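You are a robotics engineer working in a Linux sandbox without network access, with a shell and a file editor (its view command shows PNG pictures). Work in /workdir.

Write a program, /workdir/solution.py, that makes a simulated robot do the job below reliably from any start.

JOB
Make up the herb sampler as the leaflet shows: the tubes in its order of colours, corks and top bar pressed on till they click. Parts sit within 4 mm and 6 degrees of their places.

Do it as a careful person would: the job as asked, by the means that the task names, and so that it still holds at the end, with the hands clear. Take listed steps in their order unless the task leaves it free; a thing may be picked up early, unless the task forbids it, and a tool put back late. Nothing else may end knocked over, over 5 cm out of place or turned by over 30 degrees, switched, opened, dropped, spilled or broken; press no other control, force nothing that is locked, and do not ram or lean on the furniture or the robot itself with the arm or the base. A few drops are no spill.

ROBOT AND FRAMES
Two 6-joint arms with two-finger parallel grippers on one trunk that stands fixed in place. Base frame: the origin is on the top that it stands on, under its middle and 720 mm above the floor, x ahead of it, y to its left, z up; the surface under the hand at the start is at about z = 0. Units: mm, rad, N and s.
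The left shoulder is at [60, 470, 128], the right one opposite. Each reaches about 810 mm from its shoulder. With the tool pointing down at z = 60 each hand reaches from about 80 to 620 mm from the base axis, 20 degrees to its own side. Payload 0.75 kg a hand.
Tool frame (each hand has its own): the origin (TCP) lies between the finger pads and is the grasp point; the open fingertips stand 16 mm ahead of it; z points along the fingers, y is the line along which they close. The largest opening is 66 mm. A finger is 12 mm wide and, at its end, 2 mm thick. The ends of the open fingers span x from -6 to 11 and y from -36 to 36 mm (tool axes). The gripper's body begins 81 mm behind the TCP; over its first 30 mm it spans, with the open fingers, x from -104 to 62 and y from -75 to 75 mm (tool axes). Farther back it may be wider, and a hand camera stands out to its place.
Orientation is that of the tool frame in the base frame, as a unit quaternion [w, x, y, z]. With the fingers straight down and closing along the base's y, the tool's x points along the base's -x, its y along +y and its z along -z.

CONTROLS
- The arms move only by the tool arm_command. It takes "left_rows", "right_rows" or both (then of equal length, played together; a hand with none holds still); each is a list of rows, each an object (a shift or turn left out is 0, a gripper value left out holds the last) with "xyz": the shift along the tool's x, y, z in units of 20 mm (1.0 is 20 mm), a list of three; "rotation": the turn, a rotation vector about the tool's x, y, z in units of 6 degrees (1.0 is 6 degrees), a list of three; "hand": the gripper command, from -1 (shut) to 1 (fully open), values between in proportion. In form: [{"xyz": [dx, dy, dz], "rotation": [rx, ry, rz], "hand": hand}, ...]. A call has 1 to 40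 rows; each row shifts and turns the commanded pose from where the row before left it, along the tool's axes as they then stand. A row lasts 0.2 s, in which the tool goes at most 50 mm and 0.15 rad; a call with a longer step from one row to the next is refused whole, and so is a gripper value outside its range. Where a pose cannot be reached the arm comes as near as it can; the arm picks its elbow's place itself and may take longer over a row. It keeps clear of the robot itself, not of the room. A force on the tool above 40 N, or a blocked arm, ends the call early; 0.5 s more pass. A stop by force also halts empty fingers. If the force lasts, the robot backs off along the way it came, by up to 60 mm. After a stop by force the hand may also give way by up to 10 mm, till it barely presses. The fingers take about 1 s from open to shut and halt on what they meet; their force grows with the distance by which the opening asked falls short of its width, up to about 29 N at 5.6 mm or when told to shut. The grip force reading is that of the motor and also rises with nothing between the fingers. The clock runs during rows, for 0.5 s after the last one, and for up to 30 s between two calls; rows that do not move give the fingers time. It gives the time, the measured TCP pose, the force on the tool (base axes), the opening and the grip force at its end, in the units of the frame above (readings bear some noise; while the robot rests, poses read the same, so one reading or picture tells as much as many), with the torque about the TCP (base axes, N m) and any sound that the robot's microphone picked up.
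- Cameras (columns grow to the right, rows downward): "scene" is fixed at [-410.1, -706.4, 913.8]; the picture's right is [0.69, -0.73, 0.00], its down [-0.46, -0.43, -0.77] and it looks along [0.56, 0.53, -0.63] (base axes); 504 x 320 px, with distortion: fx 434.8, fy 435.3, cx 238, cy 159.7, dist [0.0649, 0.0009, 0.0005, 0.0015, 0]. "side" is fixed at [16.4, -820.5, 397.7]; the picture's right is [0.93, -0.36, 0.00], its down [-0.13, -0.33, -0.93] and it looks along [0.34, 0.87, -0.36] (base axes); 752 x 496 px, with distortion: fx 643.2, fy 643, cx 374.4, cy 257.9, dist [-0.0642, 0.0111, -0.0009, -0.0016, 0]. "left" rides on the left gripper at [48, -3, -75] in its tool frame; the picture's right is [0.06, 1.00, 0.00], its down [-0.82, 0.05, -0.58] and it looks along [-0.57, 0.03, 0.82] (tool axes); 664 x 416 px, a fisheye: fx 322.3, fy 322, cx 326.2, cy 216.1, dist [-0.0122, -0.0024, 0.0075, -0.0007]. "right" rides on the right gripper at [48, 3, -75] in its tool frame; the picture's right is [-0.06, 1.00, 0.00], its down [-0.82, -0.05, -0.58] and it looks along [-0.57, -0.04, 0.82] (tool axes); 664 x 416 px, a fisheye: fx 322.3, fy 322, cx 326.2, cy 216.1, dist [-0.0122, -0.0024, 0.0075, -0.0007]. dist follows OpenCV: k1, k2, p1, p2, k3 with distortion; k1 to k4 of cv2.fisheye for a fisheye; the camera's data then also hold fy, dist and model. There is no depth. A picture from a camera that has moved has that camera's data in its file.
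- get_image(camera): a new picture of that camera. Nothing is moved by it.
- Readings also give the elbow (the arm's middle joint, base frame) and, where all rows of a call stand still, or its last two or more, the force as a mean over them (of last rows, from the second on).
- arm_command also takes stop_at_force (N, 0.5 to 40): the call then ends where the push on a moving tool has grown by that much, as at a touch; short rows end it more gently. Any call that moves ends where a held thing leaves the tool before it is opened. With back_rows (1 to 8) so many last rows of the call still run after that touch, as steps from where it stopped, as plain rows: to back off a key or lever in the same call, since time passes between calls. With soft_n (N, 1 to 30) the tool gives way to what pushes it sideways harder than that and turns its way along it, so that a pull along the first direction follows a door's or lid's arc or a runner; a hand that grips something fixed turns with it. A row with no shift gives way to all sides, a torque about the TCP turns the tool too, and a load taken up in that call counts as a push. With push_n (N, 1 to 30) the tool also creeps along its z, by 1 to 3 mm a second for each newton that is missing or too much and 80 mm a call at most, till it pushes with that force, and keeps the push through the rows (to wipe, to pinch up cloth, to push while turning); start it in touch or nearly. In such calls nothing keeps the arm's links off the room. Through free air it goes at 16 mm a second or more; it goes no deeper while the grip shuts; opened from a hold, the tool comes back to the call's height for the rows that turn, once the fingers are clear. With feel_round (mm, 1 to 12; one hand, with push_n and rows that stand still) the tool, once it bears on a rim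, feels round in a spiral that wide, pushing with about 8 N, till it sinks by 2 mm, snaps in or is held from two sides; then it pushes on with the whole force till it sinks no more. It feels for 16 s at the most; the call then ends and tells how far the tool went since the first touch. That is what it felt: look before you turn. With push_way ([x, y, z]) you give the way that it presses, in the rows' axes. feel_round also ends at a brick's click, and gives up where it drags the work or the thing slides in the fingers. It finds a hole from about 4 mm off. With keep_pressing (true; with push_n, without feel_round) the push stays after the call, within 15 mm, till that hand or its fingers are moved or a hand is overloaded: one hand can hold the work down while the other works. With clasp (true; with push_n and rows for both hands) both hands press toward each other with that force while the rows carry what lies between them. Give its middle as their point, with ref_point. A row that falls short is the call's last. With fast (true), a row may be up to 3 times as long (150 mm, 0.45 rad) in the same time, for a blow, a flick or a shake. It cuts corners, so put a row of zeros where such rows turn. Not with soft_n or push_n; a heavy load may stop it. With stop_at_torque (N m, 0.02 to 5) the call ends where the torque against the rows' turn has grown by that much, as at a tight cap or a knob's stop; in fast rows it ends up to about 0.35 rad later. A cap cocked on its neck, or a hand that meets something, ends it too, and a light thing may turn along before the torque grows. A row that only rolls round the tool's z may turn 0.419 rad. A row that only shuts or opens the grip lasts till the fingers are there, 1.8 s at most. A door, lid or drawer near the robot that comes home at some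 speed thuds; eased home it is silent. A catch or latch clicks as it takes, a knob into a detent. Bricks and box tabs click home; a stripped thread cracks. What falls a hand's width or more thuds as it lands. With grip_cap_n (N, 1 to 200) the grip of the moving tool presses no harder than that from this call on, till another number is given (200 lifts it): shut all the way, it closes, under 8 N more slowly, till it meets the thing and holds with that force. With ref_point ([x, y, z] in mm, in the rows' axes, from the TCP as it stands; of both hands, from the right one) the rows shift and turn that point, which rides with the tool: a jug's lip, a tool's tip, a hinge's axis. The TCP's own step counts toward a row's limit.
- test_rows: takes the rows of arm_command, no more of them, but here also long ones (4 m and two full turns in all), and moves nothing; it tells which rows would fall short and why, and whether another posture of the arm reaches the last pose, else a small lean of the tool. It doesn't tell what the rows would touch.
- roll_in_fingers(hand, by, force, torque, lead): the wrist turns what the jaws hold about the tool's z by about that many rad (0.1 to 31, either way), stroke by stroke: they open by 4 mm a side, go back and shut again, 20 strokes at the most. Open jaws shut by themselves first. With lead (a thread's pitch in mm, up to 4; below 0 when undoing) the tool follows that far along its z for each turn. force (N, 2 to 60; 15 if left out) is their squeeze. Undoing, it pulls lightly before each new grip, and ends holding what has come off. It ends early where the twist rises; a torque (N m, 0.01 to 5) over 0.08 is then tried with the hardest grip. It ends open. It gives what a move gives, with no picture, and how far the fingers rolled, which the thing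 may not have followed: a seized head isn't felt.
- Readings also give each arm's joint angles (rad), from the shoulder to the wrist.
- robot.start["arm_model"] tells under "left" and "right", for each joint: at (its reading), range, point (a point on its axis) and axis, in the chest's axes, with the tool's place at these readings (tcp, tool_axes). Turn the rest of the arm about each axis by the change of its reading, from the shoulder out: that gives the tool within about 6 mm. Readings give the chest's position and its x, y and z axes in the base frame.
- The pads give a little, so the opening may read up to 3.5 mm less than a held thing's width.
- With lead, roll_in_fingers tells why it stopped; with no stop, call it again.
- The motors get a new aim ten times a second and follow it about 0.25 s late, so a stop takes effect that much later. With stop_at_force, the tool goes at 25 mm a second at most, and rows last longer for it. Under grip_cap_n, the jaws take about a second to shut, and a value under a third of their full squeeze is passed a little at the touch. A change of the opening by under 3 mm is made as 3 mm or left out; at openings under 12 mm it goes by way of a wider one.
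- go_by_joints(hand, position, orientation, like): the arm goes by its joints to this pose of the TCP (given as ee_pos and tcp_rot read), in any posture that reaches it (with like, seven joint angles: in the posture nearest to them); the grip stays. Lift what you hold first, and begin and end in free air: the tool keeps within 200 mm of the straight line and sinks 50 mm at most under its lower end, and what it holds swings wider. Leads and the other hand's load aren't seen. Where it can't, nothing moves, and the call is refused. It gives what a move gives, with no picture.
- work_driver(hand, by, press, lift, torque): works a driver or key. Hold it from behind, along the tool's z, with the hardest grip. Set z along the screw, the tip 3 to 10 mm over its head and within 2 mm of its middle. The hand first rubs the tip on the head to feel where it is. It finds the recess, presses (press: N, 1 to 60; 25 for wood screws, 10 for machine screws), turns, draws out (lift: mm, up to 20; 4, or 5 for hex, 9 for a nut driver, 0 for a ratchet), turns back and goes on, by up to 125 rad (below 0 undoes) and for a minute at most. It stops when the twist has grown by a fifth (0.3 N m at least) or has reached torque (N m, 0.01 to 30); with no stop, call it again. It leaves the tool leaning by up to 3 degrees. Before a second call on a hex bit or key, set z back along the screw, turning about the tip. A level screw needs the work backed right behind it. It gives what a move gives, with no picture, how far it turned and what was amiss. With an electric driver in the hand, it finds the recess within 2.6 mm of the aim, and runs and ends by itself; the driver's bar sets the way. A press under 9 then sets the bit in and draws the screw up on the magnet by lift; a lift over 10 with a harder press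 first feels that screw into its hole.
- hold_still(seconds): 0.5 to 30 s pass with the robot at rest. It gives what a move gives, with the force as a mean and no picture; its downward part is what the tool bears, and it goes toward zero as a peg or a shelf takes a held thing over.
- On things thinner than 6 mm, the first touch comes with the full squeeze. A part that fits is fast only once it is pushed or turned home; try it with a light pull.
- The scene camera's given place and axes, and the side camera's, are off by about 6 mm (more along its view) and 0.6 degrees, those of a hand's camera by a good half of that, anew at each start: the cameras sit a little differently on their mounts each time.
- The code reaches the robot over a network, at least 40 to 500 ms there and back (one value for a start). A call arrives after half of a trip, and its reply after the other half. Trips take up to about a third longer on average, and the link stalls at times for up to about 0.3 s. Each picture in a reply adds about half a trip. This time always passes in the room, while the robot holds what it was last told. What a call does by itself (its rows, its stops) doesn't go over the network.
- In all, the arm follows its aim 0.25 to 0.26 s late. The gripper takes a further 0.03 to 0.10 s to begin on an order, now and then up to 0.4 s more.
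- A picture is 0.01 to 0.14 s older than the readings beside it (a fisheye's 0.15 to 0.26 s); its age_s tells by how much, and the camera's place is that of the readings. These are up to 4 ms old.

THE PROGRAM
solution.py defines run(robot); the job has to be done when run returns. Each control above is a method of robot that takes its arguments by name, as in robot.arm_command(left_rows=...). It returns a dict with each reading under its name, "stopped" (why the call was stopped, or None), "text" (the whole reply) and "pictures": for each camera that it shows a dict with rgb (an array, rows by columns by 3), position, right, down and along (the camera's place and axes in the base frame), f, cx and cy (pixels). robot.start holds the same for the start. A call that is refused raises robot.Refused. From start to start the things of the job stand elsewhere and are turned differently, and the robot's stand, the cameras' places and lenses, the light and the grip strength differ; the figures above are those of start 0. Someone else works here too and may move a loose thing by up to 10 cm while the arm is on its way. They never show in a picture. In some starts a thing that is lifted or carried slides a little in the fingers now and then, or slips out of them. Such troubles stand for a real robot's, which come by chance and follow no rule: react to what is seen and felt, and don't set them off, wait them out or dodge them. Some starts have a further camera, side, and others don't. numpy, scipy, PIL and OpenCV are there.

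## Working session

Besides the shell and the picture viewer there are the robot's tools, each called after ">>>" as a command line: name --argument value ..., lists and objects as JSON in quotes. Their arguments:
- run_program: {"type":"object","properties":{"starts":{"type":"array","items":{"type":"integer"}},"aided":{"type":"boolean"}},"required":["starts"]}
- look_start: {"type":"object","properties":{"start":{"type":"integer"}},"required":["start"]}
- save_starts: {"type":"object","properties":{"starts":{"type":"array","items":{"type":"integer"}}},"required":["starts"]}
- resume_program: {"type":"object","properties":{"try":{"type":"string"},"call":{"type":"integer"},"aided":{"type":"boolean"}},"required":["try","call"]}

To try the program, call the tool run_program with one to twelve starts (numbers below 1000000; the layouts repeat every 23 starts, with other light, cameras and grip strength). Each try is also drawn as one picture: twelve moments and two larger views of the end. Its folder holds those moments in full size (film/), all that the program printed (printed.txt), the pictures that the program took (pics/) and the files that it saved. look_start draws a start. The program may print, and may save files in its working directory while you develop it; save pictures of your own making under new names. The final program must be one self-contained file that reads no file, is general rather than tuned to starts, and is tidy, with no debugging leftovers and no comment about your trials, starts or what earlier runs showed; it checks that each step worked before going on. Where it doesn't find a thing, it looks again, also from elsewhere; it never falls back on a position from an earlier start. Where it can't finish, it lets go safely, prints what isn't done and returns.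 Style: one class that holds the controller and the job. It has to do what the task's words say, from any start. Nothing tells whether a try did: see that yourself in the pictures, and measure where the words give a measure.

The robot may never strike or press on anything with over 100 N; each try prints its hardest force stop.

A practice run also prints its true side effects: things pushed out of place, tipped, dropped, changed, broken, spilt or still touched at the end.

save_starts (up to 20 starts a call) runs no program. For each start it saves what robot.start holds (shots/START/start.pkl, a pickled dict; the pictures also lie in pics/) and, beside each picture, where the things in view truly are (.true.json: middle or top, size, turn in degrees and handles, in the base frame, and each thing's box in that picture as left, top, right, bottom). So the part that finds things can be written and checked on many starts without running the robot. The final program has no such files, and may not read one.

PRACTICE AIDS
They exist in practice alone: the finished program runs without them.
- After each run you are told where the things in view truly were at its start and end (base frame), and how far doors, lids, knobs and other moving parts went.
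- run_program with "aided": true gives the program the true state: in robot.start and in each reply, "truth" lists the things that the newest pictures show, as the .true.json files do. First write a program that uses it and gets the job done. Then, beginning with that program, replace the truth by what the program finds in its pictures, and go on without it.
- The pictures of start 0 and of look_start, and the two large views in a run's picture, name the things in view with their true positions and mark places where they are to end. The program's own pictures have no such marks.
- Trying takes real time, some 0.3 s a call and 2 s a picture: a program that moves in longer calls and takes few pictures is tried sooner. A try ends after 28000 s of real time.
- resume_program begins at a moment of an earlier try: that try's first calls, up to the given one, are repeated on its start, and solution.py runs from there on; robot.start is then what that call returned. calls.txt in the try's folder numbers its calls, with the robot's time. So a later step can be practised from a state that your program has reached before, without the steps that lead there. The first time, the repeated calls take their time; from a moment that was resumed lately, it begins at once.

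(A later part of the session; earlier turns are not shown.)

```bash
cd /workdir/dev && wc -l src/*.py debug.py build.sh && cat build.sh && cat debug.py
```

```text
   15 src/a_head.py
   62 src/b_const.py
  450 src/c_geom.py
  133 src/d_ctrl.py
  168 src/e_see.py
  179 src/f_find.py
  134 src/g_plan.py
  239 src/h_job.py
    3 src/z_end.py
  165 debug.py
    5 build.sh
 1553 total
#!/bin/bash
# build.sh [experiment.py]: sol.py = the clean program; solution.py = sol.py + debug + experiment
cd /workdir/dev; cat src/*.py > sol.py
if [ -n "$1" ]; then cat sol.py debug.py $1 > ../solution.py; else cp sol.py ../solution.py; fi
python3 -m py_compile ../solution.py


# ================================================================ development harness
import pickle, os, sys, time, traceback, copy


def plain(reply):
    out = {k: v for k, v in reply.items() if k not in ("pictures",)}
    out["pictures"] = {c: {k: v for k, v in p.items() if k != "rgb"} for c, p in reply.get("pictures", {}).items()}
    return out


class Spy:
    """Passes calls on to the robot and keeps them for offline replay."""

    def __init__(self, robot):
        self.robot, self.start, self.Refused = robot, robot.start, robot.Refused
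        self.calls, self.truth, self.now = [], {}, 0.0
        self.file = open("log.txt", "w", buffering=1)

    def say(self, *words):
        print("[%d %.0fs]" % (len(self.calls), self.now), *words, file=self.file)

    def __getattr__(self, name):
        def call(**kwargs):
            try:
                reply = getattr(self.robot, name)(**kwargs)
            except self.robot.Refused as error:
                self.calls.append((name, kwargs, str(error)))
                self.say("REFUSED", name, error)
                raise
            self.calls.append((name, kwargs, plain(reply)))
            self.now = reply.get("time_s", self.now)
            for line in reply.get("text", "").split("\n"):
                if any(w in line.lower() for w in ("sound", "click", "thud", "heard")): self.say("SOUND", line[:200])
            if reply.get("stopped"):
                self.say("STOPPED", name, reply["stopped"])
            return reply
        return call


def flat(part):
    return part and {**vars(part), "kind": part.kind.name}


def dump(H):
    return copy.deepcopy(dict(slots=H.slots, corked=H.corked, bar_on=H.bar_on, fixtures=H.fixtures, plate=H.plate, colours=H.colours, lost=H.lost,
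                              parts=[flat(p) for p in H.parts], loads=[flat(a.load) for a in (H.left, H.right)]))


def restore(H, world):
    kinds = {k.name: k for k in (TUBE, CORK, BAR)}
    back = lambda d: d and SimpleNamespace(**{**d, "kind": kinds[d["kind"]]})
    world = copy.deepcopy(world)
    H.parts = [back(p) for p in world.pop("parts")]
    H.left.load, H.right.load = [back(p) for p in world.pop("loads")]
    vars(H).update(world)


def short(x):
    if isinstance(x, SimpleNamespace):
        if hasattr(x, "side"): return x.name[0].upper()
        if hasattr(x, "rgb"): return "v%d" % x.number
        if hasattr(x, "way"): return "plan(%s %s c%.0f)" % (x.arm.name[0].upper(), np.degrees(x.way).round().astype(int).tolist(), x.cost)
        if hasattr(x, "kind"): return "%s(%s t%.0f)" % (x.kind.name, middle_of(x.kind, x.pose).round(1).tolist(), np.degrees(tilt_of(x.pose)))
        if hasattr(x, "outline"): return x.name
        if hasattr(x, "share"): return "fit(%d %.2f)" % (x.hits, x.share)
    if isinstance(x, np.ndarray):
        if x.shape == (6,): return "%s%s" % (x[:3].round(1).tolist(), np.degrees(x[3:]).round(1).tolist())
        return str((x[:3, 3] if x.shape == (4, 4) else x).round(1).tolist())
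    if isinstance(x, (list, tuple)): return "[%d]" % len(x) if len(x) > 6 else "[" + " ".join(map(short, x)) + "]"
    if callable(x): return ""
    return "%.2f" % x if isinstance(x, float) else str(x)


def traced(name, before=False):
    def method(self, *args, **kwargs):
        text = name + " " + " ".join(map(short, args))
        if before: self.say(">", text); self.tag = name
        try:
            result = getattr(HerbSampler, name)(self, *args, **kwargs)
        except Trouble as trouble:
            if not getattr(trouble, "told", 0): self.say("TROUBLE in", text, ":", trouble)
            trouble.told = 1
            raise
        if not before: self.say("   ", name, *map(short, args), "->", short(result))
        return result
    return method


class Dev(HerbSampler):
    for _name in ("put_tube", "put_cork", "put_bar", "take", "set_down", "insert", "recover", "survey_stand", "survey_leaflet", "let_go", "thumb"): locals()[_name] = traced(_name, True)
    for _name in ("locate", "measure", "find_stand", "height_over", "plate_side", "find_tubes", "find_corks", "find_bars", "calibrate_mount", "carry"): locals()[_name] = traced(_name)

    def track_stand(self, view, *args):
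        a, t = self.stand(), view.tool
        result = super().track_stand(view, *args)
        self.say("    track", short(view), None if result is None else short(gap(inverse(self.stand()) @ view.tool, inverse(a) @ t)))
        return result

    def check_load(self, view):
        a = view.arm.load.held
        result = super().check_load(view)
        self.say("    load", short(view), short(result), short(gap(view.arm.load.held, a)))
        return result

    def press(self, arm, force):
        a = self.pose(arm)
        result = super().press(arm, force)
        self.say("    press", force, result, short(gap(self.pose(arm), a)), self.reading[arm.name + "_force"])
        return result

    def set_opening(self, arm, opening, **options):
        super().set_opening(arm, opening, **options)
        self.say("    opening", short(opening), self.opening(arm), self.reading[arm.name + "_grasp_force"])

    def checkpoint(self, name):
        arms = [{k: getattr(a, k) for k in ("aim", "trim", "mount", "mount_fits", "grey")} for a in (self.left, self.right)]
        pickle.dump(dict(world=dump(self), state=self.state, doubt=self.doubt, arms=arms, calls=len(self.robot.calls)), open("cp_%s.pkl" % name, "wb"))
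        self.say("CHECKPOINT", name, len(self.robot.calls))

    def resume(self, path):
        cp = pickle.load(open(path, "rb"))
        restore(self, cp["world"]); self.state, self.doubt = cp["state"], cp["doubt"]
        for arm, values in zip((self.left, self.right), cp["arms"]): vars(arm).update(values)

    def persist(self, step, *arguments):
        self.checkpoint("%03d" % len(self.robot.calls))
        return super().persist(step, *arguments)

    def __init__(self, robot):
        super().__init__(Spy(robot))
        self.say, self.views, self.tag = self.robot.say, [], ""
        self.truth0 = robot.start.get("truth")

    def look(self, arm, *args, **kwargs):
        view = super().look(arm, *args, **kwargs)
        view.number = len(self.robot.calls)
        self.views.append(dict(number=view.number, arm=arm.name, tag=self.tag, reading=plain(self.reading),
                               state=self.state.copy(), doubt=self.doubt.copy(), mount=arm.mount,
                               grey=arm.grey, world=dump(self)))
        return view

    def save(self):
        pickle.dump(dict(start=plain(self.robot.start), calls=self.robot.calls, views=self.views,
                         state=self.state, doubt=self.doubt), open("log.pkl", "wb"))

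    def true(self, word):
        return [t for t in self.truth0 if word in t["name"]]


def guarded(job, work):
    try:
        work()
    except Exception:
        job.say(traceback.format_exc())
        print(traceback.format_exc().splitlines()[-1][-150:])
    finally:
        job.save()


def run(robot):
    H = Dev(robot)
    guarded(H, H.run)
    H.checkpoint("end")
```

```bash
cd /workdir/dev && cat src/a_head.py src/b_const.py src/c_geom.py src/d_ctrl.py
```

```text
"""Makes up the herb sampler: six tubes in the leaflet's order, six corks, the top bar.

The hand cameras do all the measuring. Outlines of the known parts are fitted to the edges in
their pictures, and every sighting of the stand also calibrates the arm that took it.
Lengths are in mm and angles in rad; a pose is a 4 x 4 matrix in the base frame.
"""
from itertools import permutations, product
from types import SimpleNamespace

import cv2
import numpy as np
from scipy import ndimage
from scipy.optimize import linear_sum_assignment
from scipy.spatial.transform import Rotation


# The kit. Each part has its origin in the middle of its underside and its z upward.
STAND_HALF, STAND_FOOT, STAND_TOP = (152.0, 40.0), 2.5, 40.0
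HOLES, HOLE_RADIUS, HOLE_FLOOR = 42.0 * (np.arange(6) - 2.5), 12.6, 10.0
POST_X, POST_RADIUS, POST_TOP = 138.0, 7.0, 134.0
PEG_RADIUS, PEG_TOP = 4.0, 146.0
TUBE_LENGTH, TUBE_BORE, HERB_TOP = 110.0, 10.7, 97.0
SLEEVE, SLEEVE_RADIUS = (44.0, 84.0), 12.7
PLUG_LENGTH, PLUG_RADIUS, PLUG_END = 11.0, 10.1, 8.35
CORK_HEIGHT, CORK_RADIUS = 22.8, 13.45
CORK_SEAT = HOLE_FLOOR + TUBE_LENGTH - PLUG_LENGTH
CORK_TILTS = np.radians([0, 68, 92, 180])
BAR_HALF, BAR_HEIGHT = (152.0, 15.0), 16.0
TRAY_FLOOR = 6.0
TABLE = (100, -540), (480, 1140)
# The leaflet leans away along its x. LEAFLET_ROW are the first and last sleeve of its finished picture.
LEAFLET_LENGTH, LEAFLET_WIDTH, LEAFLET_SLOPE = 328.0, 420.0, np.radians(54)
LEAFLET_ROW = np.array([(48.0, 65.0, 66.0), (40.0, -20.0, 55.0)])

# The robot.
JOINTS = [0, 1, 3, 4, 5, 6]
STIFFNESS = np.array([43.0, 265.0, 227.0, 10.0, 37.0, 10.4]) * 1000
WRIST_REACH = 596.0
FULL_OPENING = 66.0
PAD = np.array([3.5, 0.0, 10.5])
FINGER_EDGES = (((12.6, 10.6, -4.2), (8.4, 2.4, 15.8), 14),
                ((8.4, 0.0, 15.8), (-1.2, 0.0, 15.8), 6),
                ((-1.2, 0.0, 15.8), (-16.0, 4.1, -24.2), 20))
FINGER_BORDER = np.array([(-40, 11, -72), (-16, 4.1, -24.2), (-1.2, 0, 15.8), (8.4, 0, 15.8),
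                          (8.4, 2.4, 15.8), (15, 16, -17), (21, 20, -30), (22, 60, -32), (22, 200, -32)])
# Balls (x, y, z, radius) that fill a shut finger, and the rest of the hand.
FINGER_BALLS = np.array([(1, 1.5, 14, 2.2), (6.5, 1.5, 14, 2.2), (-1, 3.5, 6, 3.5), (8, 3.5, 6, 3.5),
                         (-3, 6.5, -5, 5), (9.5, 6.5, -5, 5), (-6, 10.5, -18, 7), (12.5, 10.5, -18, 7),
                         (-8, 15, -33, 9.5), (17, 15, -33, 9.5), (-9, 17, -50, 10.5), (8, 17, -50, 10.5),
                         (26, 17, -50, 10.5), (-3, 17, -66, 10), (18, 17, -66, 10)])
HAND_BALLS = np.array([(x, y, -88, 15) for x in (-10, 17) for y in np.linspace(-62, 62, 9)]
                      + [(46, 0, -81, 16), (-45, 0, -112, 20), (-86, 6, -109, 20), (-86, -6, -109, 20),
                         (-75, 0, -135, 25), (0, 0, -135, 40), (0, 0, -190, 45)])
POLE = (60.0, 0.0), 42.0
# Grips to choose from; how much wider than a part the fingers open, and how far it is first lifted.
LEANS, ROLLS = np.radians([-48, -42, -34, -22, -10, 0, 10, 18, 26, 34, 42, 50]), np.radians([0, -7, 7, -13, 13])
TAKE, LET_GO, LIFT = 19.0, 13.0, 36.0
# Where the left hand looks from: x, y, z, facing and lean (degrees). The right hand's are mirrored.
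PARKING = (290, 370, 240, 0, 0)
STAND_VIEWS = ((250, 90, 250, 0, 0), (310, 150, 220, -50, 0), (200, 50, 200, -10, 15),
               (220, 170, 230, -10, 10), (330, 70, 220, -30, 5), (190, 100, 190, -20, 25))
LEAFLET_VIEWS = ((370, 60, 200, 0, 40), (250, 90, 250, 0, 0), (370, 190, 200, 0, 40),
                 (320, 10, 200, -15, 35), (330, 300, 200, -10, 35))
TABLE_VIEWS = ((310, 330, 250, 0, 0), (250, 350, 230, 0, 15), (380, 210, 220, 0, 0), (300, 440, 230, -40, 10),
               (380, 350, 220, -20, 0), (260, 230, 230, 30, 10), (310, 150, 220, -50, 0), (250, 90, 250, 0, 0),
               (370, 40, 210, -10, 22), (190, 230, 230, -30, 0), (190, 90, 230, -70, 0), (430, 150, 210, -80, 10))
UP = np.array([0.0, 0.0, 1.0])


class Trouble(Exception):
    """A step did not work."""


class NoWay(Trouble):
    """A hand cannot get to a pose; it has not moved."""


# ---------------------------------------------------------------- poses

def unit(v):
    return v / (np.linalg.norm(v, axis=-1, keepdims=True) + 1e-12)


def turn(vector):
    return cv2.Rodrigues(np.array(vector, float))[0]


def make_pose(position=(0, 0, 0), rotation=np.eye(3)):
    pose = np.eye(4)
    pose[:3, :3], pose[:3, 3] = rotation, position
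    return pose


def level_pose(x, y, z, yaw=0.0):
    return make_pose((x, y, z), turn(yaw * UP))


def inverse(pose):
    return make_pose(-pose[:3, :3].T @ pose[:3, 3], pose[:3, :3].T)


def apply(pose, points):
    return np.asarray(points, float) @ pose[:3, :3].T + pose[:3, 3]


def nudge(pose, step):
    """The pose shifted by step[:3] and turned about its origin by step[3:], in outer axes."""
    return make_pose(pose[:3, 3] + step[:3], turn(step[3:]) @ pose[:3, :3])


def shifted(pose, shift):
    return make_pose(pose[:3, 3] + shift, pose[:3, :3])


def gap(to, start):
    """The step with which nudge takes one pose to another."""
    rotation = Rotation.from_matrix(to[:3, :3] @ start[:3, :3].T).as_rotvec()
    return np.r_[to[:3, 3] - start[:3, 3], rotation]


def heading(vector):
    return float(np.arctan2(vector[1], vector[0]))


def direction(angle):
    return np.array([np.cos(angle), np.sin(angle), 0.0])


def wrapped(angle):
    return (angle + np.pi) % (2 * np.pi) - np.pi


def tool_axes(facing, lean=0.0, roll=0.0):
    """Fingers down, the camera looking toward `facing`, the fingertips leant that way by `lean`."""
    flip = np.diag([-1.0, 1.0, -1.0])
    return turn(facing * UP) @ turn((roll, 0, 0)) @ turn((0, -lean, 0)) @ flip


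def spread(*sigmas):
    return np.diag(np.square(np.array(sigmas, float)))


def lever(origin, point):
    """Turns a step about `origin` into the same step about `point`."""
    return np.block([[np.eye(3), np.cross(np.eye(3), point - origin).T], [np.zeros((3, 3)), np.eye(3)]])


def play(pose, frame, *sigmas):
    """The covariance of a part's step when it has this much play in the axes of `frame`."""
    link = lever(frame[:3, 3], pose[:3, 3]) @ np.kron(np.eye(2), frame[:3, :3])
    return link @ spread(*sigmas) @ link.T


def distance_to(points, solids):
    """From each point to the nearest solid: (pose of its middle, half sizes, rounding of its sides)."""
    nearest = np.full(points.shape[:-1], np.inf)
    for pose, half, rounding in solids:
        over = abs(apply(inverse(pose), points)) - half
        side = (np.linalg.norm(np.maximum(over[..., :2], 0), axis=-1) - rounding
                + np.minimum(over[..., :2].max(-1), 0))
        outside = np.hypot(np.maximum(side, 0), np.maximum(over[..., 2], 0))
        nearest = np.minimum(nearest, outside + np.minimum(np.maximum(side, over[..., 2]), 0))
    return nearest


# ---------------------------------------------------------------- arm kinematics

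def forward(arm, q):
    """The tool's pose at these joint angles, and its Jacobian."""
    rotation, offset, axes, points = np.eye(3), np.zeros(3), [], []
    for axis, point, angle in zip(arm.axes, arm.points, q - arm.at):
        axes.append(rotation @ axis)
        points.append(rotation @ point + offset)
        rotation = rotation @ turn(axis * angle)
        offset = points[-1] - rotation @ point
    pose = make_pose(offset, rotation) @ arm.tool
    return pose, np.c_[np.cross(axes, pose[:3, 3] - points), axes].T


def stretch(arm, pose):
    """How far the wrist is from the shoulder."""
    return np.linalg.norm(apply(pose, arm.wrist) - arm.points[1])


def twist(arm, pose):
    """How far the hand faces to the left of the line from the shoulder."""
    return wrapped(heading(pose[:3, 1]) - np.pi / 2 - heading(pose[:3, 3] - arm.points[1]))


def lean_of(pose):
    return float(np.arctan2(-pose[2, 0], -pose[2, 2]))


def backed(pose, distance):
    return shifted(pose, -distance * pose[:3, 2])


def lookout(arm, place):
    x, y, z, facing, lean = place
    return make_pose((x, arm.side * y, z), tool_axes(arm.side * np.radians(facing), np.radians(lean)))


def trace(arm, start, goal, speed, ease=True):
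    """The poses of a straight move, `speed` mm apart at the most, that starts and ends gently."""
    swing = wrapped(heading(goal[:3, 3] - arm.points[1]) - heading(start[:3, 3] - arm.points[1]))
    yaw = twist(arm, goal) - twist(arm, start) + swing
    step = gap(make_pose(goal[:3, 3], turn(-yaw * UP) @ goal[:3, :3]), start)
    length = max(np.linalg.norm(step[:3]) / speed, (np.linalg.norm(step[3:]) + abs(yaw)) / min(0.125, speed / 120))
    rows = np.arange(int(length + (3.2 if ease else 1)))
    paces = np.minimum(1, np.minimum((rows + 1) / 2, 0.15 * 2.4 ** np.minimum(rows[::-1], 3))) ** ease
    return [nudge(nudge(start, part * step), np.r_[0, 0, 0, 0, 0, part * yaw])
            for part in np.cumsum(paces) / paces.sum()]


def follow(arm, poses, q=None, wrist=0.1):
    """Joint angles along a chain of poses with the wrist bent by at least so much, or None."""
    if q is None:
        q = arm.at.copy()
        q[0] += arm.axes[0, 2] * (heading(poses[0][:3, 3] - arm.points[1]) - heading(arm.tool[:3, 3] - arm.points[1]))
        q[5] += arm.axes[5, 2] * (twist(arm, poses[0]) - twist(arm, arm.tool))
    chain = []
    for pose in poses:
        q = solve_joints(arm, pose, q) if stretch(arm, pose) < WRIST_REACH + 4 else None
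        if q is None or (q < arm.limits[0] + 0.08).any() or (q > arm.limits[1] - 0.08).any() or q[4] < wrist:
            return None
        chain.append(q)
    return chain


def solve_joints(arm, pose, q):
    """The joint angles next to q that give this pose, or None."""
    q = np.array(q, float)
    for _ in range(40):
        here, jacobian = forward(arm, q)
        step = np.linalg.lstsq(jacobian, gap(pose, here), rcond=None)[0]
        q += step / max(1.0, abs(step).max() / 0.3)
        if abs(step).max() < 2e-3:
            return q
    return None


def friction_band(arm, pose):
    """Middle and half width of the lead that each joint's aim needs before the joint slides."""
    radius = np.linalg.norm(apply(pose, 0.7 * arm.wrist)[:2] - arm.points[1][:2])
    middle = np.array([0.0, -0.048 * radius, -5.5, 0.0, 1.0, 0.0])
    half = np.array([3.0, 7.0 + 0.019 * radius, 6.5, 2.5, 4.0, 3.0])
    return middle / 1000, half / 1000


# ---------------------------------------------------------------- pictures

def project(lens, points):
    """Pixels of points in a fisheye camera's frame."""
    radius = np.hypot(points[..., 0], points[..., 1]) + 1e-9
    angle = np.arctan2(radius, points[..., 2])
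    scale = angle * np.polyval(lens.bend, angle * angle) / radius
    return lens.centre + lens.focal * points[..., :2] * scale[..., None]


def pixels_of(view, points):
    return project(view.lens, apply(inverse(view.pose), points))


def rays_of(view, pixels):
    """Unit directions, in the base frame, in which these pixels look."""
    flat = (np.atleast_2d(pixels) - view.lens.centre) / view.lens.focal
    angle = bent = np.linalg.norm(flat, axis=1)
    for _ in range(6):
        angle = bent / np.polyval(view.lens.bend, angle * angle)
    return np.c_[np.sin(angle)[:, None] * unit(flat), np.cos(angle)] @ view.pose[:3, :3].T


def on_level(view, pixels, z):
    rays, eye = rays_of(view, pixels), view.pose[:3, 3]
    return eye + rays * ((z - eye[2]) / np.minimum(rays[:, 2], -1e-3))[:, None]


def sample(image, pixels):
    grid = pixels.reshape(len(pixels), -1, 2).astype(np.float32)
    values = cv2.remap(image, grid, None, cv2.INTER_LINEAR)
    return values.reshape(pixels.shape[:-1] + image.shape[2:])


def top_view(view, z, corner, size, cell):
    """Grid points on the level z and the pixels that show them."""
    x, y = np.meshgrid(*(c + np.arange(0, s, cell) for c, s in zip(corner, size)), indexing="ij")
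    points = np.dstack([x, y, np.full_like(x, z, dtype=float)])
    return points, pixels_of(view, points)


def behind(points, eye, rods):
    """Which points are hidden from the eye by one of the rods (end, end, radius)."""
    hidden, sight = np.zeros(len(points), bool), points - eye
    for start, end, radius in rods:
        axis, offset = end - start, start - eye
        along = np.full(len(points), 0.5)
        for _ in range(4):
            part = ((offset + along[:, None] * axis) * sight).sum(1) / (sight * sight).sum(1)
            nearest = np.clip(part, 0, 1)[:, None] * sight - offset
            along = np.clip(nearest @ axis / (axis @ axis), 0, 1)
        hidden |= np.linalg.norm(nearest - along[:, None] * axis, axis=1) < radius
    return hidden


# ---------------------------------------------------------------- outlines
# An outline is an array of rows (point, tangent) in the frame of its part, as seen from `eye`.

def line(start, end, count):
    start, end = np.array(start, float), np.array(end, float)
    steps = (np.arange(count)[:, None] + 0.5) / count
    return np.c_[start + steps * (end - start), np.tile(unit(end - start), (count, 1))]


def ring(centre, radius, count):
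    angles = 2 * np.pi * np.arange(count) / count
    cos, sin, zero = np.cos(angles), np.sin(angles), np.zeros(count)
    return np.c_[centre + radius * np.c_[cos, sin, zero], -sin, cos, zero]


def arc(middle, z, radius, span, count):
    """Part of a level ring about the z axis, `span` to either side of the heading `middle`."""
    angles = middle + np.linspace(-span, span, count)
    cos, sin, zero = np.cos(angles), np.sin(angles), np.zeros(count)
    return np.c_[radius * cos, radius * sin, zero + z, -sin, cos, zero]


def flanks(eye, x, low, high, count):
    """The two sides of an upright cone at (x, 0); low and high are each (z, radius)."""
    to_eye = eye[:2] - (x, 0)
    radius = low[1] + (high[1] - low[1]) * (eye[2] - low[0]) / (high[0] - low[0])
    if np.linalg.norm(to_eye) < 1.15 * abs(radius):
        return np.zeros((0, 6))
    half = np.arccos(radius / np.linalg.norm(to_eye))
    sides = [direction(heading(to_eye) + sign * half) for sign in (1, -1)]
    return np.vstack([line((x, 0, low[0]) + low[1] * side, (x, 0, high[0]) + high[1] * side, count)
                      for side in sides])


def box_outline(eye, half, bottom, top, spacing):
    corners = np.array([(1, -1), (1, 1), (-1, 1), (-1, -1), (1, -1)]) * half
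    edges = []
    for start, end in zip(corners, corners[1:]):
        count = max(4, int(np.linalg.norm(end - start) / spacing))
        edges.append(line((*start, top), (*end, top), count))
        middle = (start + end) / 2
        if unit(middle) @ unit(eye - (*middle, top))[:2] > 0.3:
            edges.append(line((*start, bottom), (*end, bottom), count // 2))
    return np.vstack(edges)


def stand_outline(eye):
    parts = [box_outline(eye, STAND_HALF, STAND_FOOT, STAND_TOP, 7)]
    parts += [ring((x, 0, STAND_TOP), HOLE_RADIUS, 20) for x in HOLES]
    for x in (-POST_X, POST_X):
        parts.append(flanks(eye, x, (STAND_TOP + 6, POST_RADIUS), (POST_TOP - 4, POST_RADIUS), 12))
< truncated lines 356-362 >
...IUS), (high - 2, SLEEVE_RADIUS), 14),
                      arc(near, low, SLEEVE_RADIUS, 1.2, 16), arc(near, high, SLEEVE_RADIUS, 1.2, 16),
                      arc(near, TUBE_LENGTH, TUBE_BORE, 0.9, 12)])


def cork_outline(eye):
    outline = np.vstack([
        ring((0, 0, 0), PLUG_END, 24), flanks(eye, 0, (2.5, PLUG_RADIUS), (10, PLUG_RADIUS), 5),
        ring((0, 0, PLUG_LENGTH), CORK_RADIUS, 36), ring((0, 0, CORK_HEIGHT), CORK_RADIUS, 36),
        flanks(eye, 0, (PLUG_LENGTH + 1, CORK_RADIUS), (CORK_HEIGHT - 1, CORK_RADIUS), 5)])
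    sight = outline[:, None, :3] + unit(eye - outline[:, :3])[:, None] * np.arange(1, 26)[:, None]
    radius = np.interp(sight[..., 2], [0, 2, PLUG_LENGTH, PLUG_LENGTH + 0.01, CORK_HEIGHT],
                       [PLUG_END, PLUG_RADIUS, PLUG_RADIUS, CORK_RADIUS, CORK_RADIUS], 0, 0)
    return outline[(np.hypot(sight[..., 0], sight[..., 1]) > radius - 0.3).all(1)]


def bar_outline(eye):
    ends = [line((x, -13, BAR_HEIGHT), (x, 13, BAR_HEIGHT), 6) for x in (-BAR_HALF[0], BAR_HALF[0])]
    holes = [ring((x, 0, BAR_HEIGHT), PEG_RADIUS, 12) for x in (-POST_X, POST_X)]
    return np.vstack([box_outline(eye, BAR_HALF, 0.5, BAR_HEIGHT, 6), *ends, *holes])


def finger_outline(opening):
    edges = []
    for side in (1, -1):
        for *ends, count in FINGER_EDGES:
            start, end = ((np.array(ends) + (0, opening / 2, 0)) * (1, side, 1))[::side]
            edges.append(line(start + 0.1 * (end - start), end - 0.1 * (end - start), count))
    return np.vstack(edges)


def in_picture(view, pose, outline):
    """The outline's points in the camera's frame, their pixels and the normals there."""
    to_camera = inverse(view.pose) @ pose
    points = apply(to_camera, outline[:, :3])
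    pixels = project(view.lens, points)
    along = unit(project(view.lens, points + 0.1 * outline[:, 3:] @ to_camera[:3, :3].T) - pixels)
    return points, pixels, along[:, ::-1] * (1, -1)


def find_edges(view, pixels, normals, width):
    """Along each normal, the offset of the most likely edge and whether there is one."""
    offsets = np.arange(-width - 1, width + 1.01, 0.5)
    spots = pixels[:, None] + offsets[:, None] * normals[:, None]
    along = (normals[:, ::-1] * (1, -1))[:, None]
    profile = sum(sample(view.smooth, spots + k * along) for k in (-1, 0, 1)) / 3
    slope = np.linalg.norm(profile[:, 2:] - profile[:, :-2], axis=2)
    before, at, after = slope[:, :-2], slope[:, 1:-1], slope[:, 2:]
    offsets = offsets[2:-2]
    peaks = (at >= before) & (at >= after) & (at > view.grain)
    merit = np.sqrt(at) * peaks * np.exp(-0.5 * (offsets / (0.9 * width)) ** 2)
    best = np.arange(len(pixels)), merit.argmax(1)
    curve = np.minimum(before[best] - 2 * at[best] + after[best], -1e-9)
    return offsets[best[1]] + 0.25 * (before[best] - after[best]) / curve, merit[best] > 0


def fit(view, shape, guess, prior, widths, rods=(), start=None, noise=1.0):
    """Fits a part's outline to a picture. The prior is the covariance of the step from `guess`."""
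    pose, stiffness = guess if start is None else start, np.linalg.inv(prior)
    eye, axes = view.pose[:3, 3], view.pose[:3, :3]
    result = SimpleNamespace(pose=guess, doubt=prior, hits=0, share=0.0)
    for width in widths:
        outline = shape(apply(inverse(pose), eye))
        _, pixels, normals = in_picture(view, pose, outline)
        seen = sample(view.clear, pixels) > 0.9
        seen &= ~behind(apply(pose, outline[:, :3]), eye, rods)
        if seen.sum() < 8:
            return result
        outline, pixels, normals = outline[seen], pixels[seen], normals[seen]
        offsets, found = find_edges(view, pixels, normals, width)
        edges = pixels + offsets[:, None] * normals
        for _ in range(3):
            points, pixels, _ = in_picture(view, pose, outline)
            misses = ((edges - pixels) * normals).sum(1)
            moved = project(view.lens, points + 0.01 * axes[:, None]) - pixels
            slopes = (moved * normals).sum(2).T / 0.01
            slopes = np.c_[slopes, np.cross(outline[:, :3] @ pose[:3, :3].T, slopes)]
            weights = found / (1 + (misses / max(0.5, width / 4)) ** 2) / noise ** 2
            doubt = np.linalg.inv(slopes.T * weights @ slopes + stiffness)
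            pose = nudge(pose, doubt @ (slopes.T * weights @ misses - stiffness @ gap(pose, guess)))
    hits = int((found & (abs(misses) < 0.9)).sum())
    return SimpleNamespace(pose=pose, doubt=doubt, hits=hits, share=hits / len(found))


def best_placing(evidence, patches, yaws, cell):
    """Where on a top view a pattern of patches (x, y, half sizes, weight) collects most evidence."""
    reach = int(max(np.hypot(abs(x) + a, abs(y) + b) for x, y, a, b, _ in patches) / cell) + 1
    grid = cell * np.mgrid[-reach:reach + 1, -reach:reach + 1]
    best = (-np.inf,)
    for yaw in yaws:
        u, v = np.tensordot(turn(-yaw * UP)[:2, :2], grid, 1)
        pattern = np.zeros(u.shape, np.float32)
        for x, y, a, b, weight in patches:
            pattern[(abs(u - x) <= a) & (abs(v - y) <= b)] = weight
        score = cv2.filter2D(evidence, -1, pattern, borderType=cv2.BORDER_CONSTANT)
        index = np.unravel_index(score.argmax(), score.shape)
        best = max(best, (score[index] / abs(pattern).sum(), index, yaw))
    return best


def peaks(score, size, least, most):
    """Indices of the highest local maxima."""
    found = np.argwhere((score == ndimage.maximum_filter(score, size)) & (score > least))
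    return sorted(map(tuple, found), key=lambda index: -score[index])[:most]


def hue_gap(one, other):
    return abs(wrapped(heading(one) - heading(other)))


# ---------------------------------------------------------------- the loose parts
# `width` is what the gripper reads on a part, `grip` the height at which it is held.

TUBE = SimpleNamespace(
    name="tube", outline=tube_outline, half=np.array([0, 0, TUBE_LENGTH / 2]), rounding=SLEEVE_RADIUS,
    width=24.0, grip=98.0, shadow=14.5, balls=np.array([(0, 0, z, SLEEVE_RADIUS) for z in range(10, 101, 15)]))
CORK = SimpleNamespace(
    name="cork", outline=cork_outline, half=np.array([0, 0, CORK_HEIGHT / 2]), rounding=CORK_RADIUS,
    width=26.0, grip=17.0, shadow=15.0, balls=np.array([(0, 0, 10.0, 11.0), (0, 0, 14.0, 14.0)]))
BAR = SimpleNamespace(
    name="top bar", outline=bar_outline, half=np.array([*BAR_HALF, BAR_HEIGHT / 2]), rounding=0.0,
    width=29.0, grip=10.0, shadow=18.0, balls=np.array([(x, y, 8, 8) for x in range(-144, 145, 12) for y in (-7, 7)]))


def middle_of(kind, pose):
    return apply(pose, kind.half * UP)


def tilt_of(pose):
    return float(np.arccos(np.clip(pose[2, 2], -1, 1)))


def lowest(kind, pose):
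    """The height of the lowest point of a tube or cork."""
    rims = ((0, PLUG_END), (PLUG_LENGTH, CORK_RADIUS)) if kind is CORK else ((0, kind.rounding),)
    return min(apply(pose, z * UP)[2] - radius * np.sin(tilt_of(pose))
               for z, radius in (*rims, (2 * kind.half[2], kind.rounding)))


def resting(kind, spot, level, tilt=0.0, toward=0.0):
    """The pose of a part whose middle is over `spot` and whose top is tilted toward a heading."""
    pose = make_pose(rotation=turn(toward * UP) @ turn((0, tilt, 0)))
    return shifted(pose, np.r_[spot[:2] - middle_of(kind, pose)[:2], level - lowest(kind, pose)])


def solid_of(kind, pose):
    return pose @ make_pose(kind.half * UP), kind.half, kind.rounding


def spins(pose, count=24):
    """A pose and the same turned about its own z, in equal steps."""
    return [pose @ level_pose(0, 0, 0, 2 * np.pi * k / count) for k in range(count)]


def hand_balls(opening):
    finger = FINGER_BALLS + (0, opening / 2, 0, 0)
    return np.vstack([finger, finger * (1, -1, 1, 1), HAND_BALLS])


def room(poses, balls, solids):
    """For each tool pose, the least distance from the balls to the solids and, but for fingers, the table."""
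    poses, fingers = np.array(poses), 2 * len(FINGER_BALLS)
    points = balls[:, :3] @ poses[..., :3, :3].swapaxes(-1, -2) + poses[..., None, :3, 3]
    distances = distance_to(points, solids)
    distances[..., fingers:] = np.minimum(distances[..., fingers:], points[..., fingers:, 2] - TRAY_FLOOR)
    return (distances - balls[:, 3]).min(-1)
class HerbSampler:
    """The controller of both arms, what they have seen, and the job."""

    def __init__(self, robot):
        self.robot = robot
        self.reading = robot.start
        self.left, self.right = self.make_arm("left", 1, 0), self.make_arm("right", -1, 12)
        # Per arm six joint offsets and six of the camera's mount; then the stand's x, y and yaw.
        self.state = np.zeros(27)
        self.state[[2, 14, 26]] = 0.014, 0.014, np.pi / 2
        per_arm = [0.012, 0.008, 0.01, 0.025, 0.025, 0.05, 3, 3, 5, 0.005, 0.005, 0.005]
        self.doubt = spread(*per_arm, *per_arm, 100, 100, 1)
        self.random = np.random.default_rng(0)
        self.parts, self.fixtures, self.plate, self.colours, self.lost = [], {}, 0, None, None
        self.slots, self.corked, self.bar_on = [None] * 6, [False] * 6, False

    # ------------------------------------------------------------ moving

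    def make_arm(self, name, side, first):
        start = self.robot.start
        model, chest = start["arm_model"][name], np.array(start["chest position"], float)
        axes = Rotation.from_matrix(np.transpose(model["tool_axes"])).as_matrix()
        arm = SimpleNamespace(
            name=name, side=side, offsets=slice(first, first + 6),
            mounting=slice(first + 6, first + 12), at=np.array(model["at"])[JOINTS],
            limits=np.array(model["range"])[JOINTS].T, axes=unit(np.array(model["axis"])[JOINTS]),
            points=np.array(model["point"])[JOINTS] + chest,
            tool=make_pose(chest + model["tcp"], axes), aim=None, trim=np.zeros((2, 6)),
            mount=None, mount_fits=0, grey=None, load=None)
        arm.wrist = apply(inverse(arm.tool), arm.points[4])
        return arm

    def read_pose(self, arm):
        w, *xyz = self.reading[arm.name + "_tcp_rot"]
        return make_pose(self.reading[arm.name + "_ee_pos"], Rotation.from_quat([*xyz, w]).as_matrix())

    def opening(self, arm):
        return self.reading[arm.name + "_opening"]

    def joints(self, arm):
        """The true joint angles: those of the read pose plus the calibrated offsets."""
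        coarse = np.array(self.reading[arm.name + "_joint angles"])[JOINTS]
        fine = solve_joints(arm, self.read_pose(arm), coarse)
        return (coarse if fine is None else fine) + self.state[arm.offsets]

    def pose(self, arm):
        return forward(arm, self.joints(arm))[0]

    def anchor(self, arm):
        """Makes the arm's aim known again, by ordering it to where it is."""
        here = self.read_pose(arm)
        middle, _ = friction_band(arm, here)
        aim = forward(arm, self.joints(arm) - self.state[arm.offsets] + middle)[0]
        *xyz, w = Rotation.from_matrix(aim[:3, :3]).as_quat()
        self.reading = self.robot.go_by_joints(
            hand=arm.name, position=aim[:3, 3].tolist(), orientation=[float(v) for v in (w, *xyz)],
            like=self.reading[arm.name + "_joint angles"])
        arm.aim = aim

    def send(self, arm, aims, opening=None, **options):
        """Plays a chain of aims as rows; returns why it was stopped, if it was."""
        rows = []
        for aim in aims:
            step = gap(aim, arm.aim)
            parts = int(max(np.linalg.norm(step[:3]) / 49, np.linalg.norm(step[3:]) / 0.149)) + 1
            for _ in range(parts):
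                local = step.reshape(2, 3) @ arm.aim[:3, :3] / parts
                rows.append({"xyz": (local[0] / 20).tolist(),
                             "rotation": (np.degrees(local[1]) / 6).tolist()})
                arm.aim = nudge(arm.aim, step / parts)
        if opening is not None:
            rows[0]["hand"] = 2 * opening / FULL_OPENING - 1
        for first in range(0, len(rows), 40):
            self.reading = self.robot.arm_command(
                **{arm.name + "_rows": rows[first:first + 40]}, **options)
            if self.reading["stopped"]:
                return self.reading["stopped"]
        return None

    def move(self, arm, *goals, speed=32.0, opening=None, free=True):
        """Goes through the goals in straight lines, each joint's aim led across its friction band."""
        first = self.joints(arm)
        poses = [pose for leg in zip((self.pose(arm), *goals), goals) for pose in trace(arm, *leg, speed)]
        chain = follow(arm, poses, first)
        if chain is None:
            raise NoWay(f"the {arm.name} arm does not reach {goals[-1][:3, 3].round()}")
        aims, way, turning_point = [], np.zeros(6), first
        for pose, q in zip(poses, chain):
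            way = np.where(abs(q - turning_point) > 6e-4, np.sign(q - turning_point), way)
            turning_point = np.where(way * (q - turning_point) > 0, q, turning_point)
            middle, half = friction_band(arm, pose)
            lead = way * half + np.where(way > 0, arm.trim[1], np.where(way < 0, arm.trim[0], 0))
            aims.append(forward(arm, q - self.state[arm.offsets] + middle + lead)[0])
        rest = forward(arm, q - self.state[arm.offsets] + middle + arm.trim.mean(0))[0]
        stopped = self.send(arm, aims + [aims[-1], rest], opening)
        if stopped:
            raise Trouble(f"the {arm.name} arm was stopped: {stopped}")
        if free:
            miss = np.clip(q - self.joints(arm), -0.006, 0.006)
            arm.trim = np.clip(arm.trim + 0.3 * miss * [way < 0, way > 0], -0.012, 0.012)

    def move_exactly(self, arm, goal, speed=12.0, within=0.7):
        for _ in range(4):
            miss = gap(goal, self.pose(arm))
            if np.hypot(*miss[:2]) < within and abs(miss[2]) < 2 * within and abs(miss[3:]).max() < 0.012:
                return
            self.move(arm, goal, speed=speed)

    def set_opening(self, arm, opening, **options):
        self.send(arm, [arm.aim], opening, **options)

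    def lower(self, arm, most):
        """Sinks until something bears the hand up, by `most` at the most."""
        goal = self.pose(arm)
        for _ in range(int(most / 6)):
            goal = shifted(goal, -6 * UP)
            self.move(arm, goal, speed=4, free=False)
            if self.pose(arm)[2, 3] - goal[2, 3] > 4.5:
                return

    def press(self, arm, force):
        """Pushes straight down with this force, by leading each soft joint as far as that takes."""
        q = self.joints(arm)
        here, jacobian = forward(arm, q)
        lead = friction_band(arm, here)[0] + jacobian[2] * -force / STIFFNESS
        aim = forward(arm, q - self.state[arm.offsets] + lead)[0]
        steps = [nudge(arm.aim, part * gap(aim, arm.aim)) for part in (0.33, 0.67, 1, 1)]
        stopped = self.send(arm, steps)
        clicked = "click" in self.reading["text"]
        if stopped:
            self.anchor(arm)
        return clicked
```

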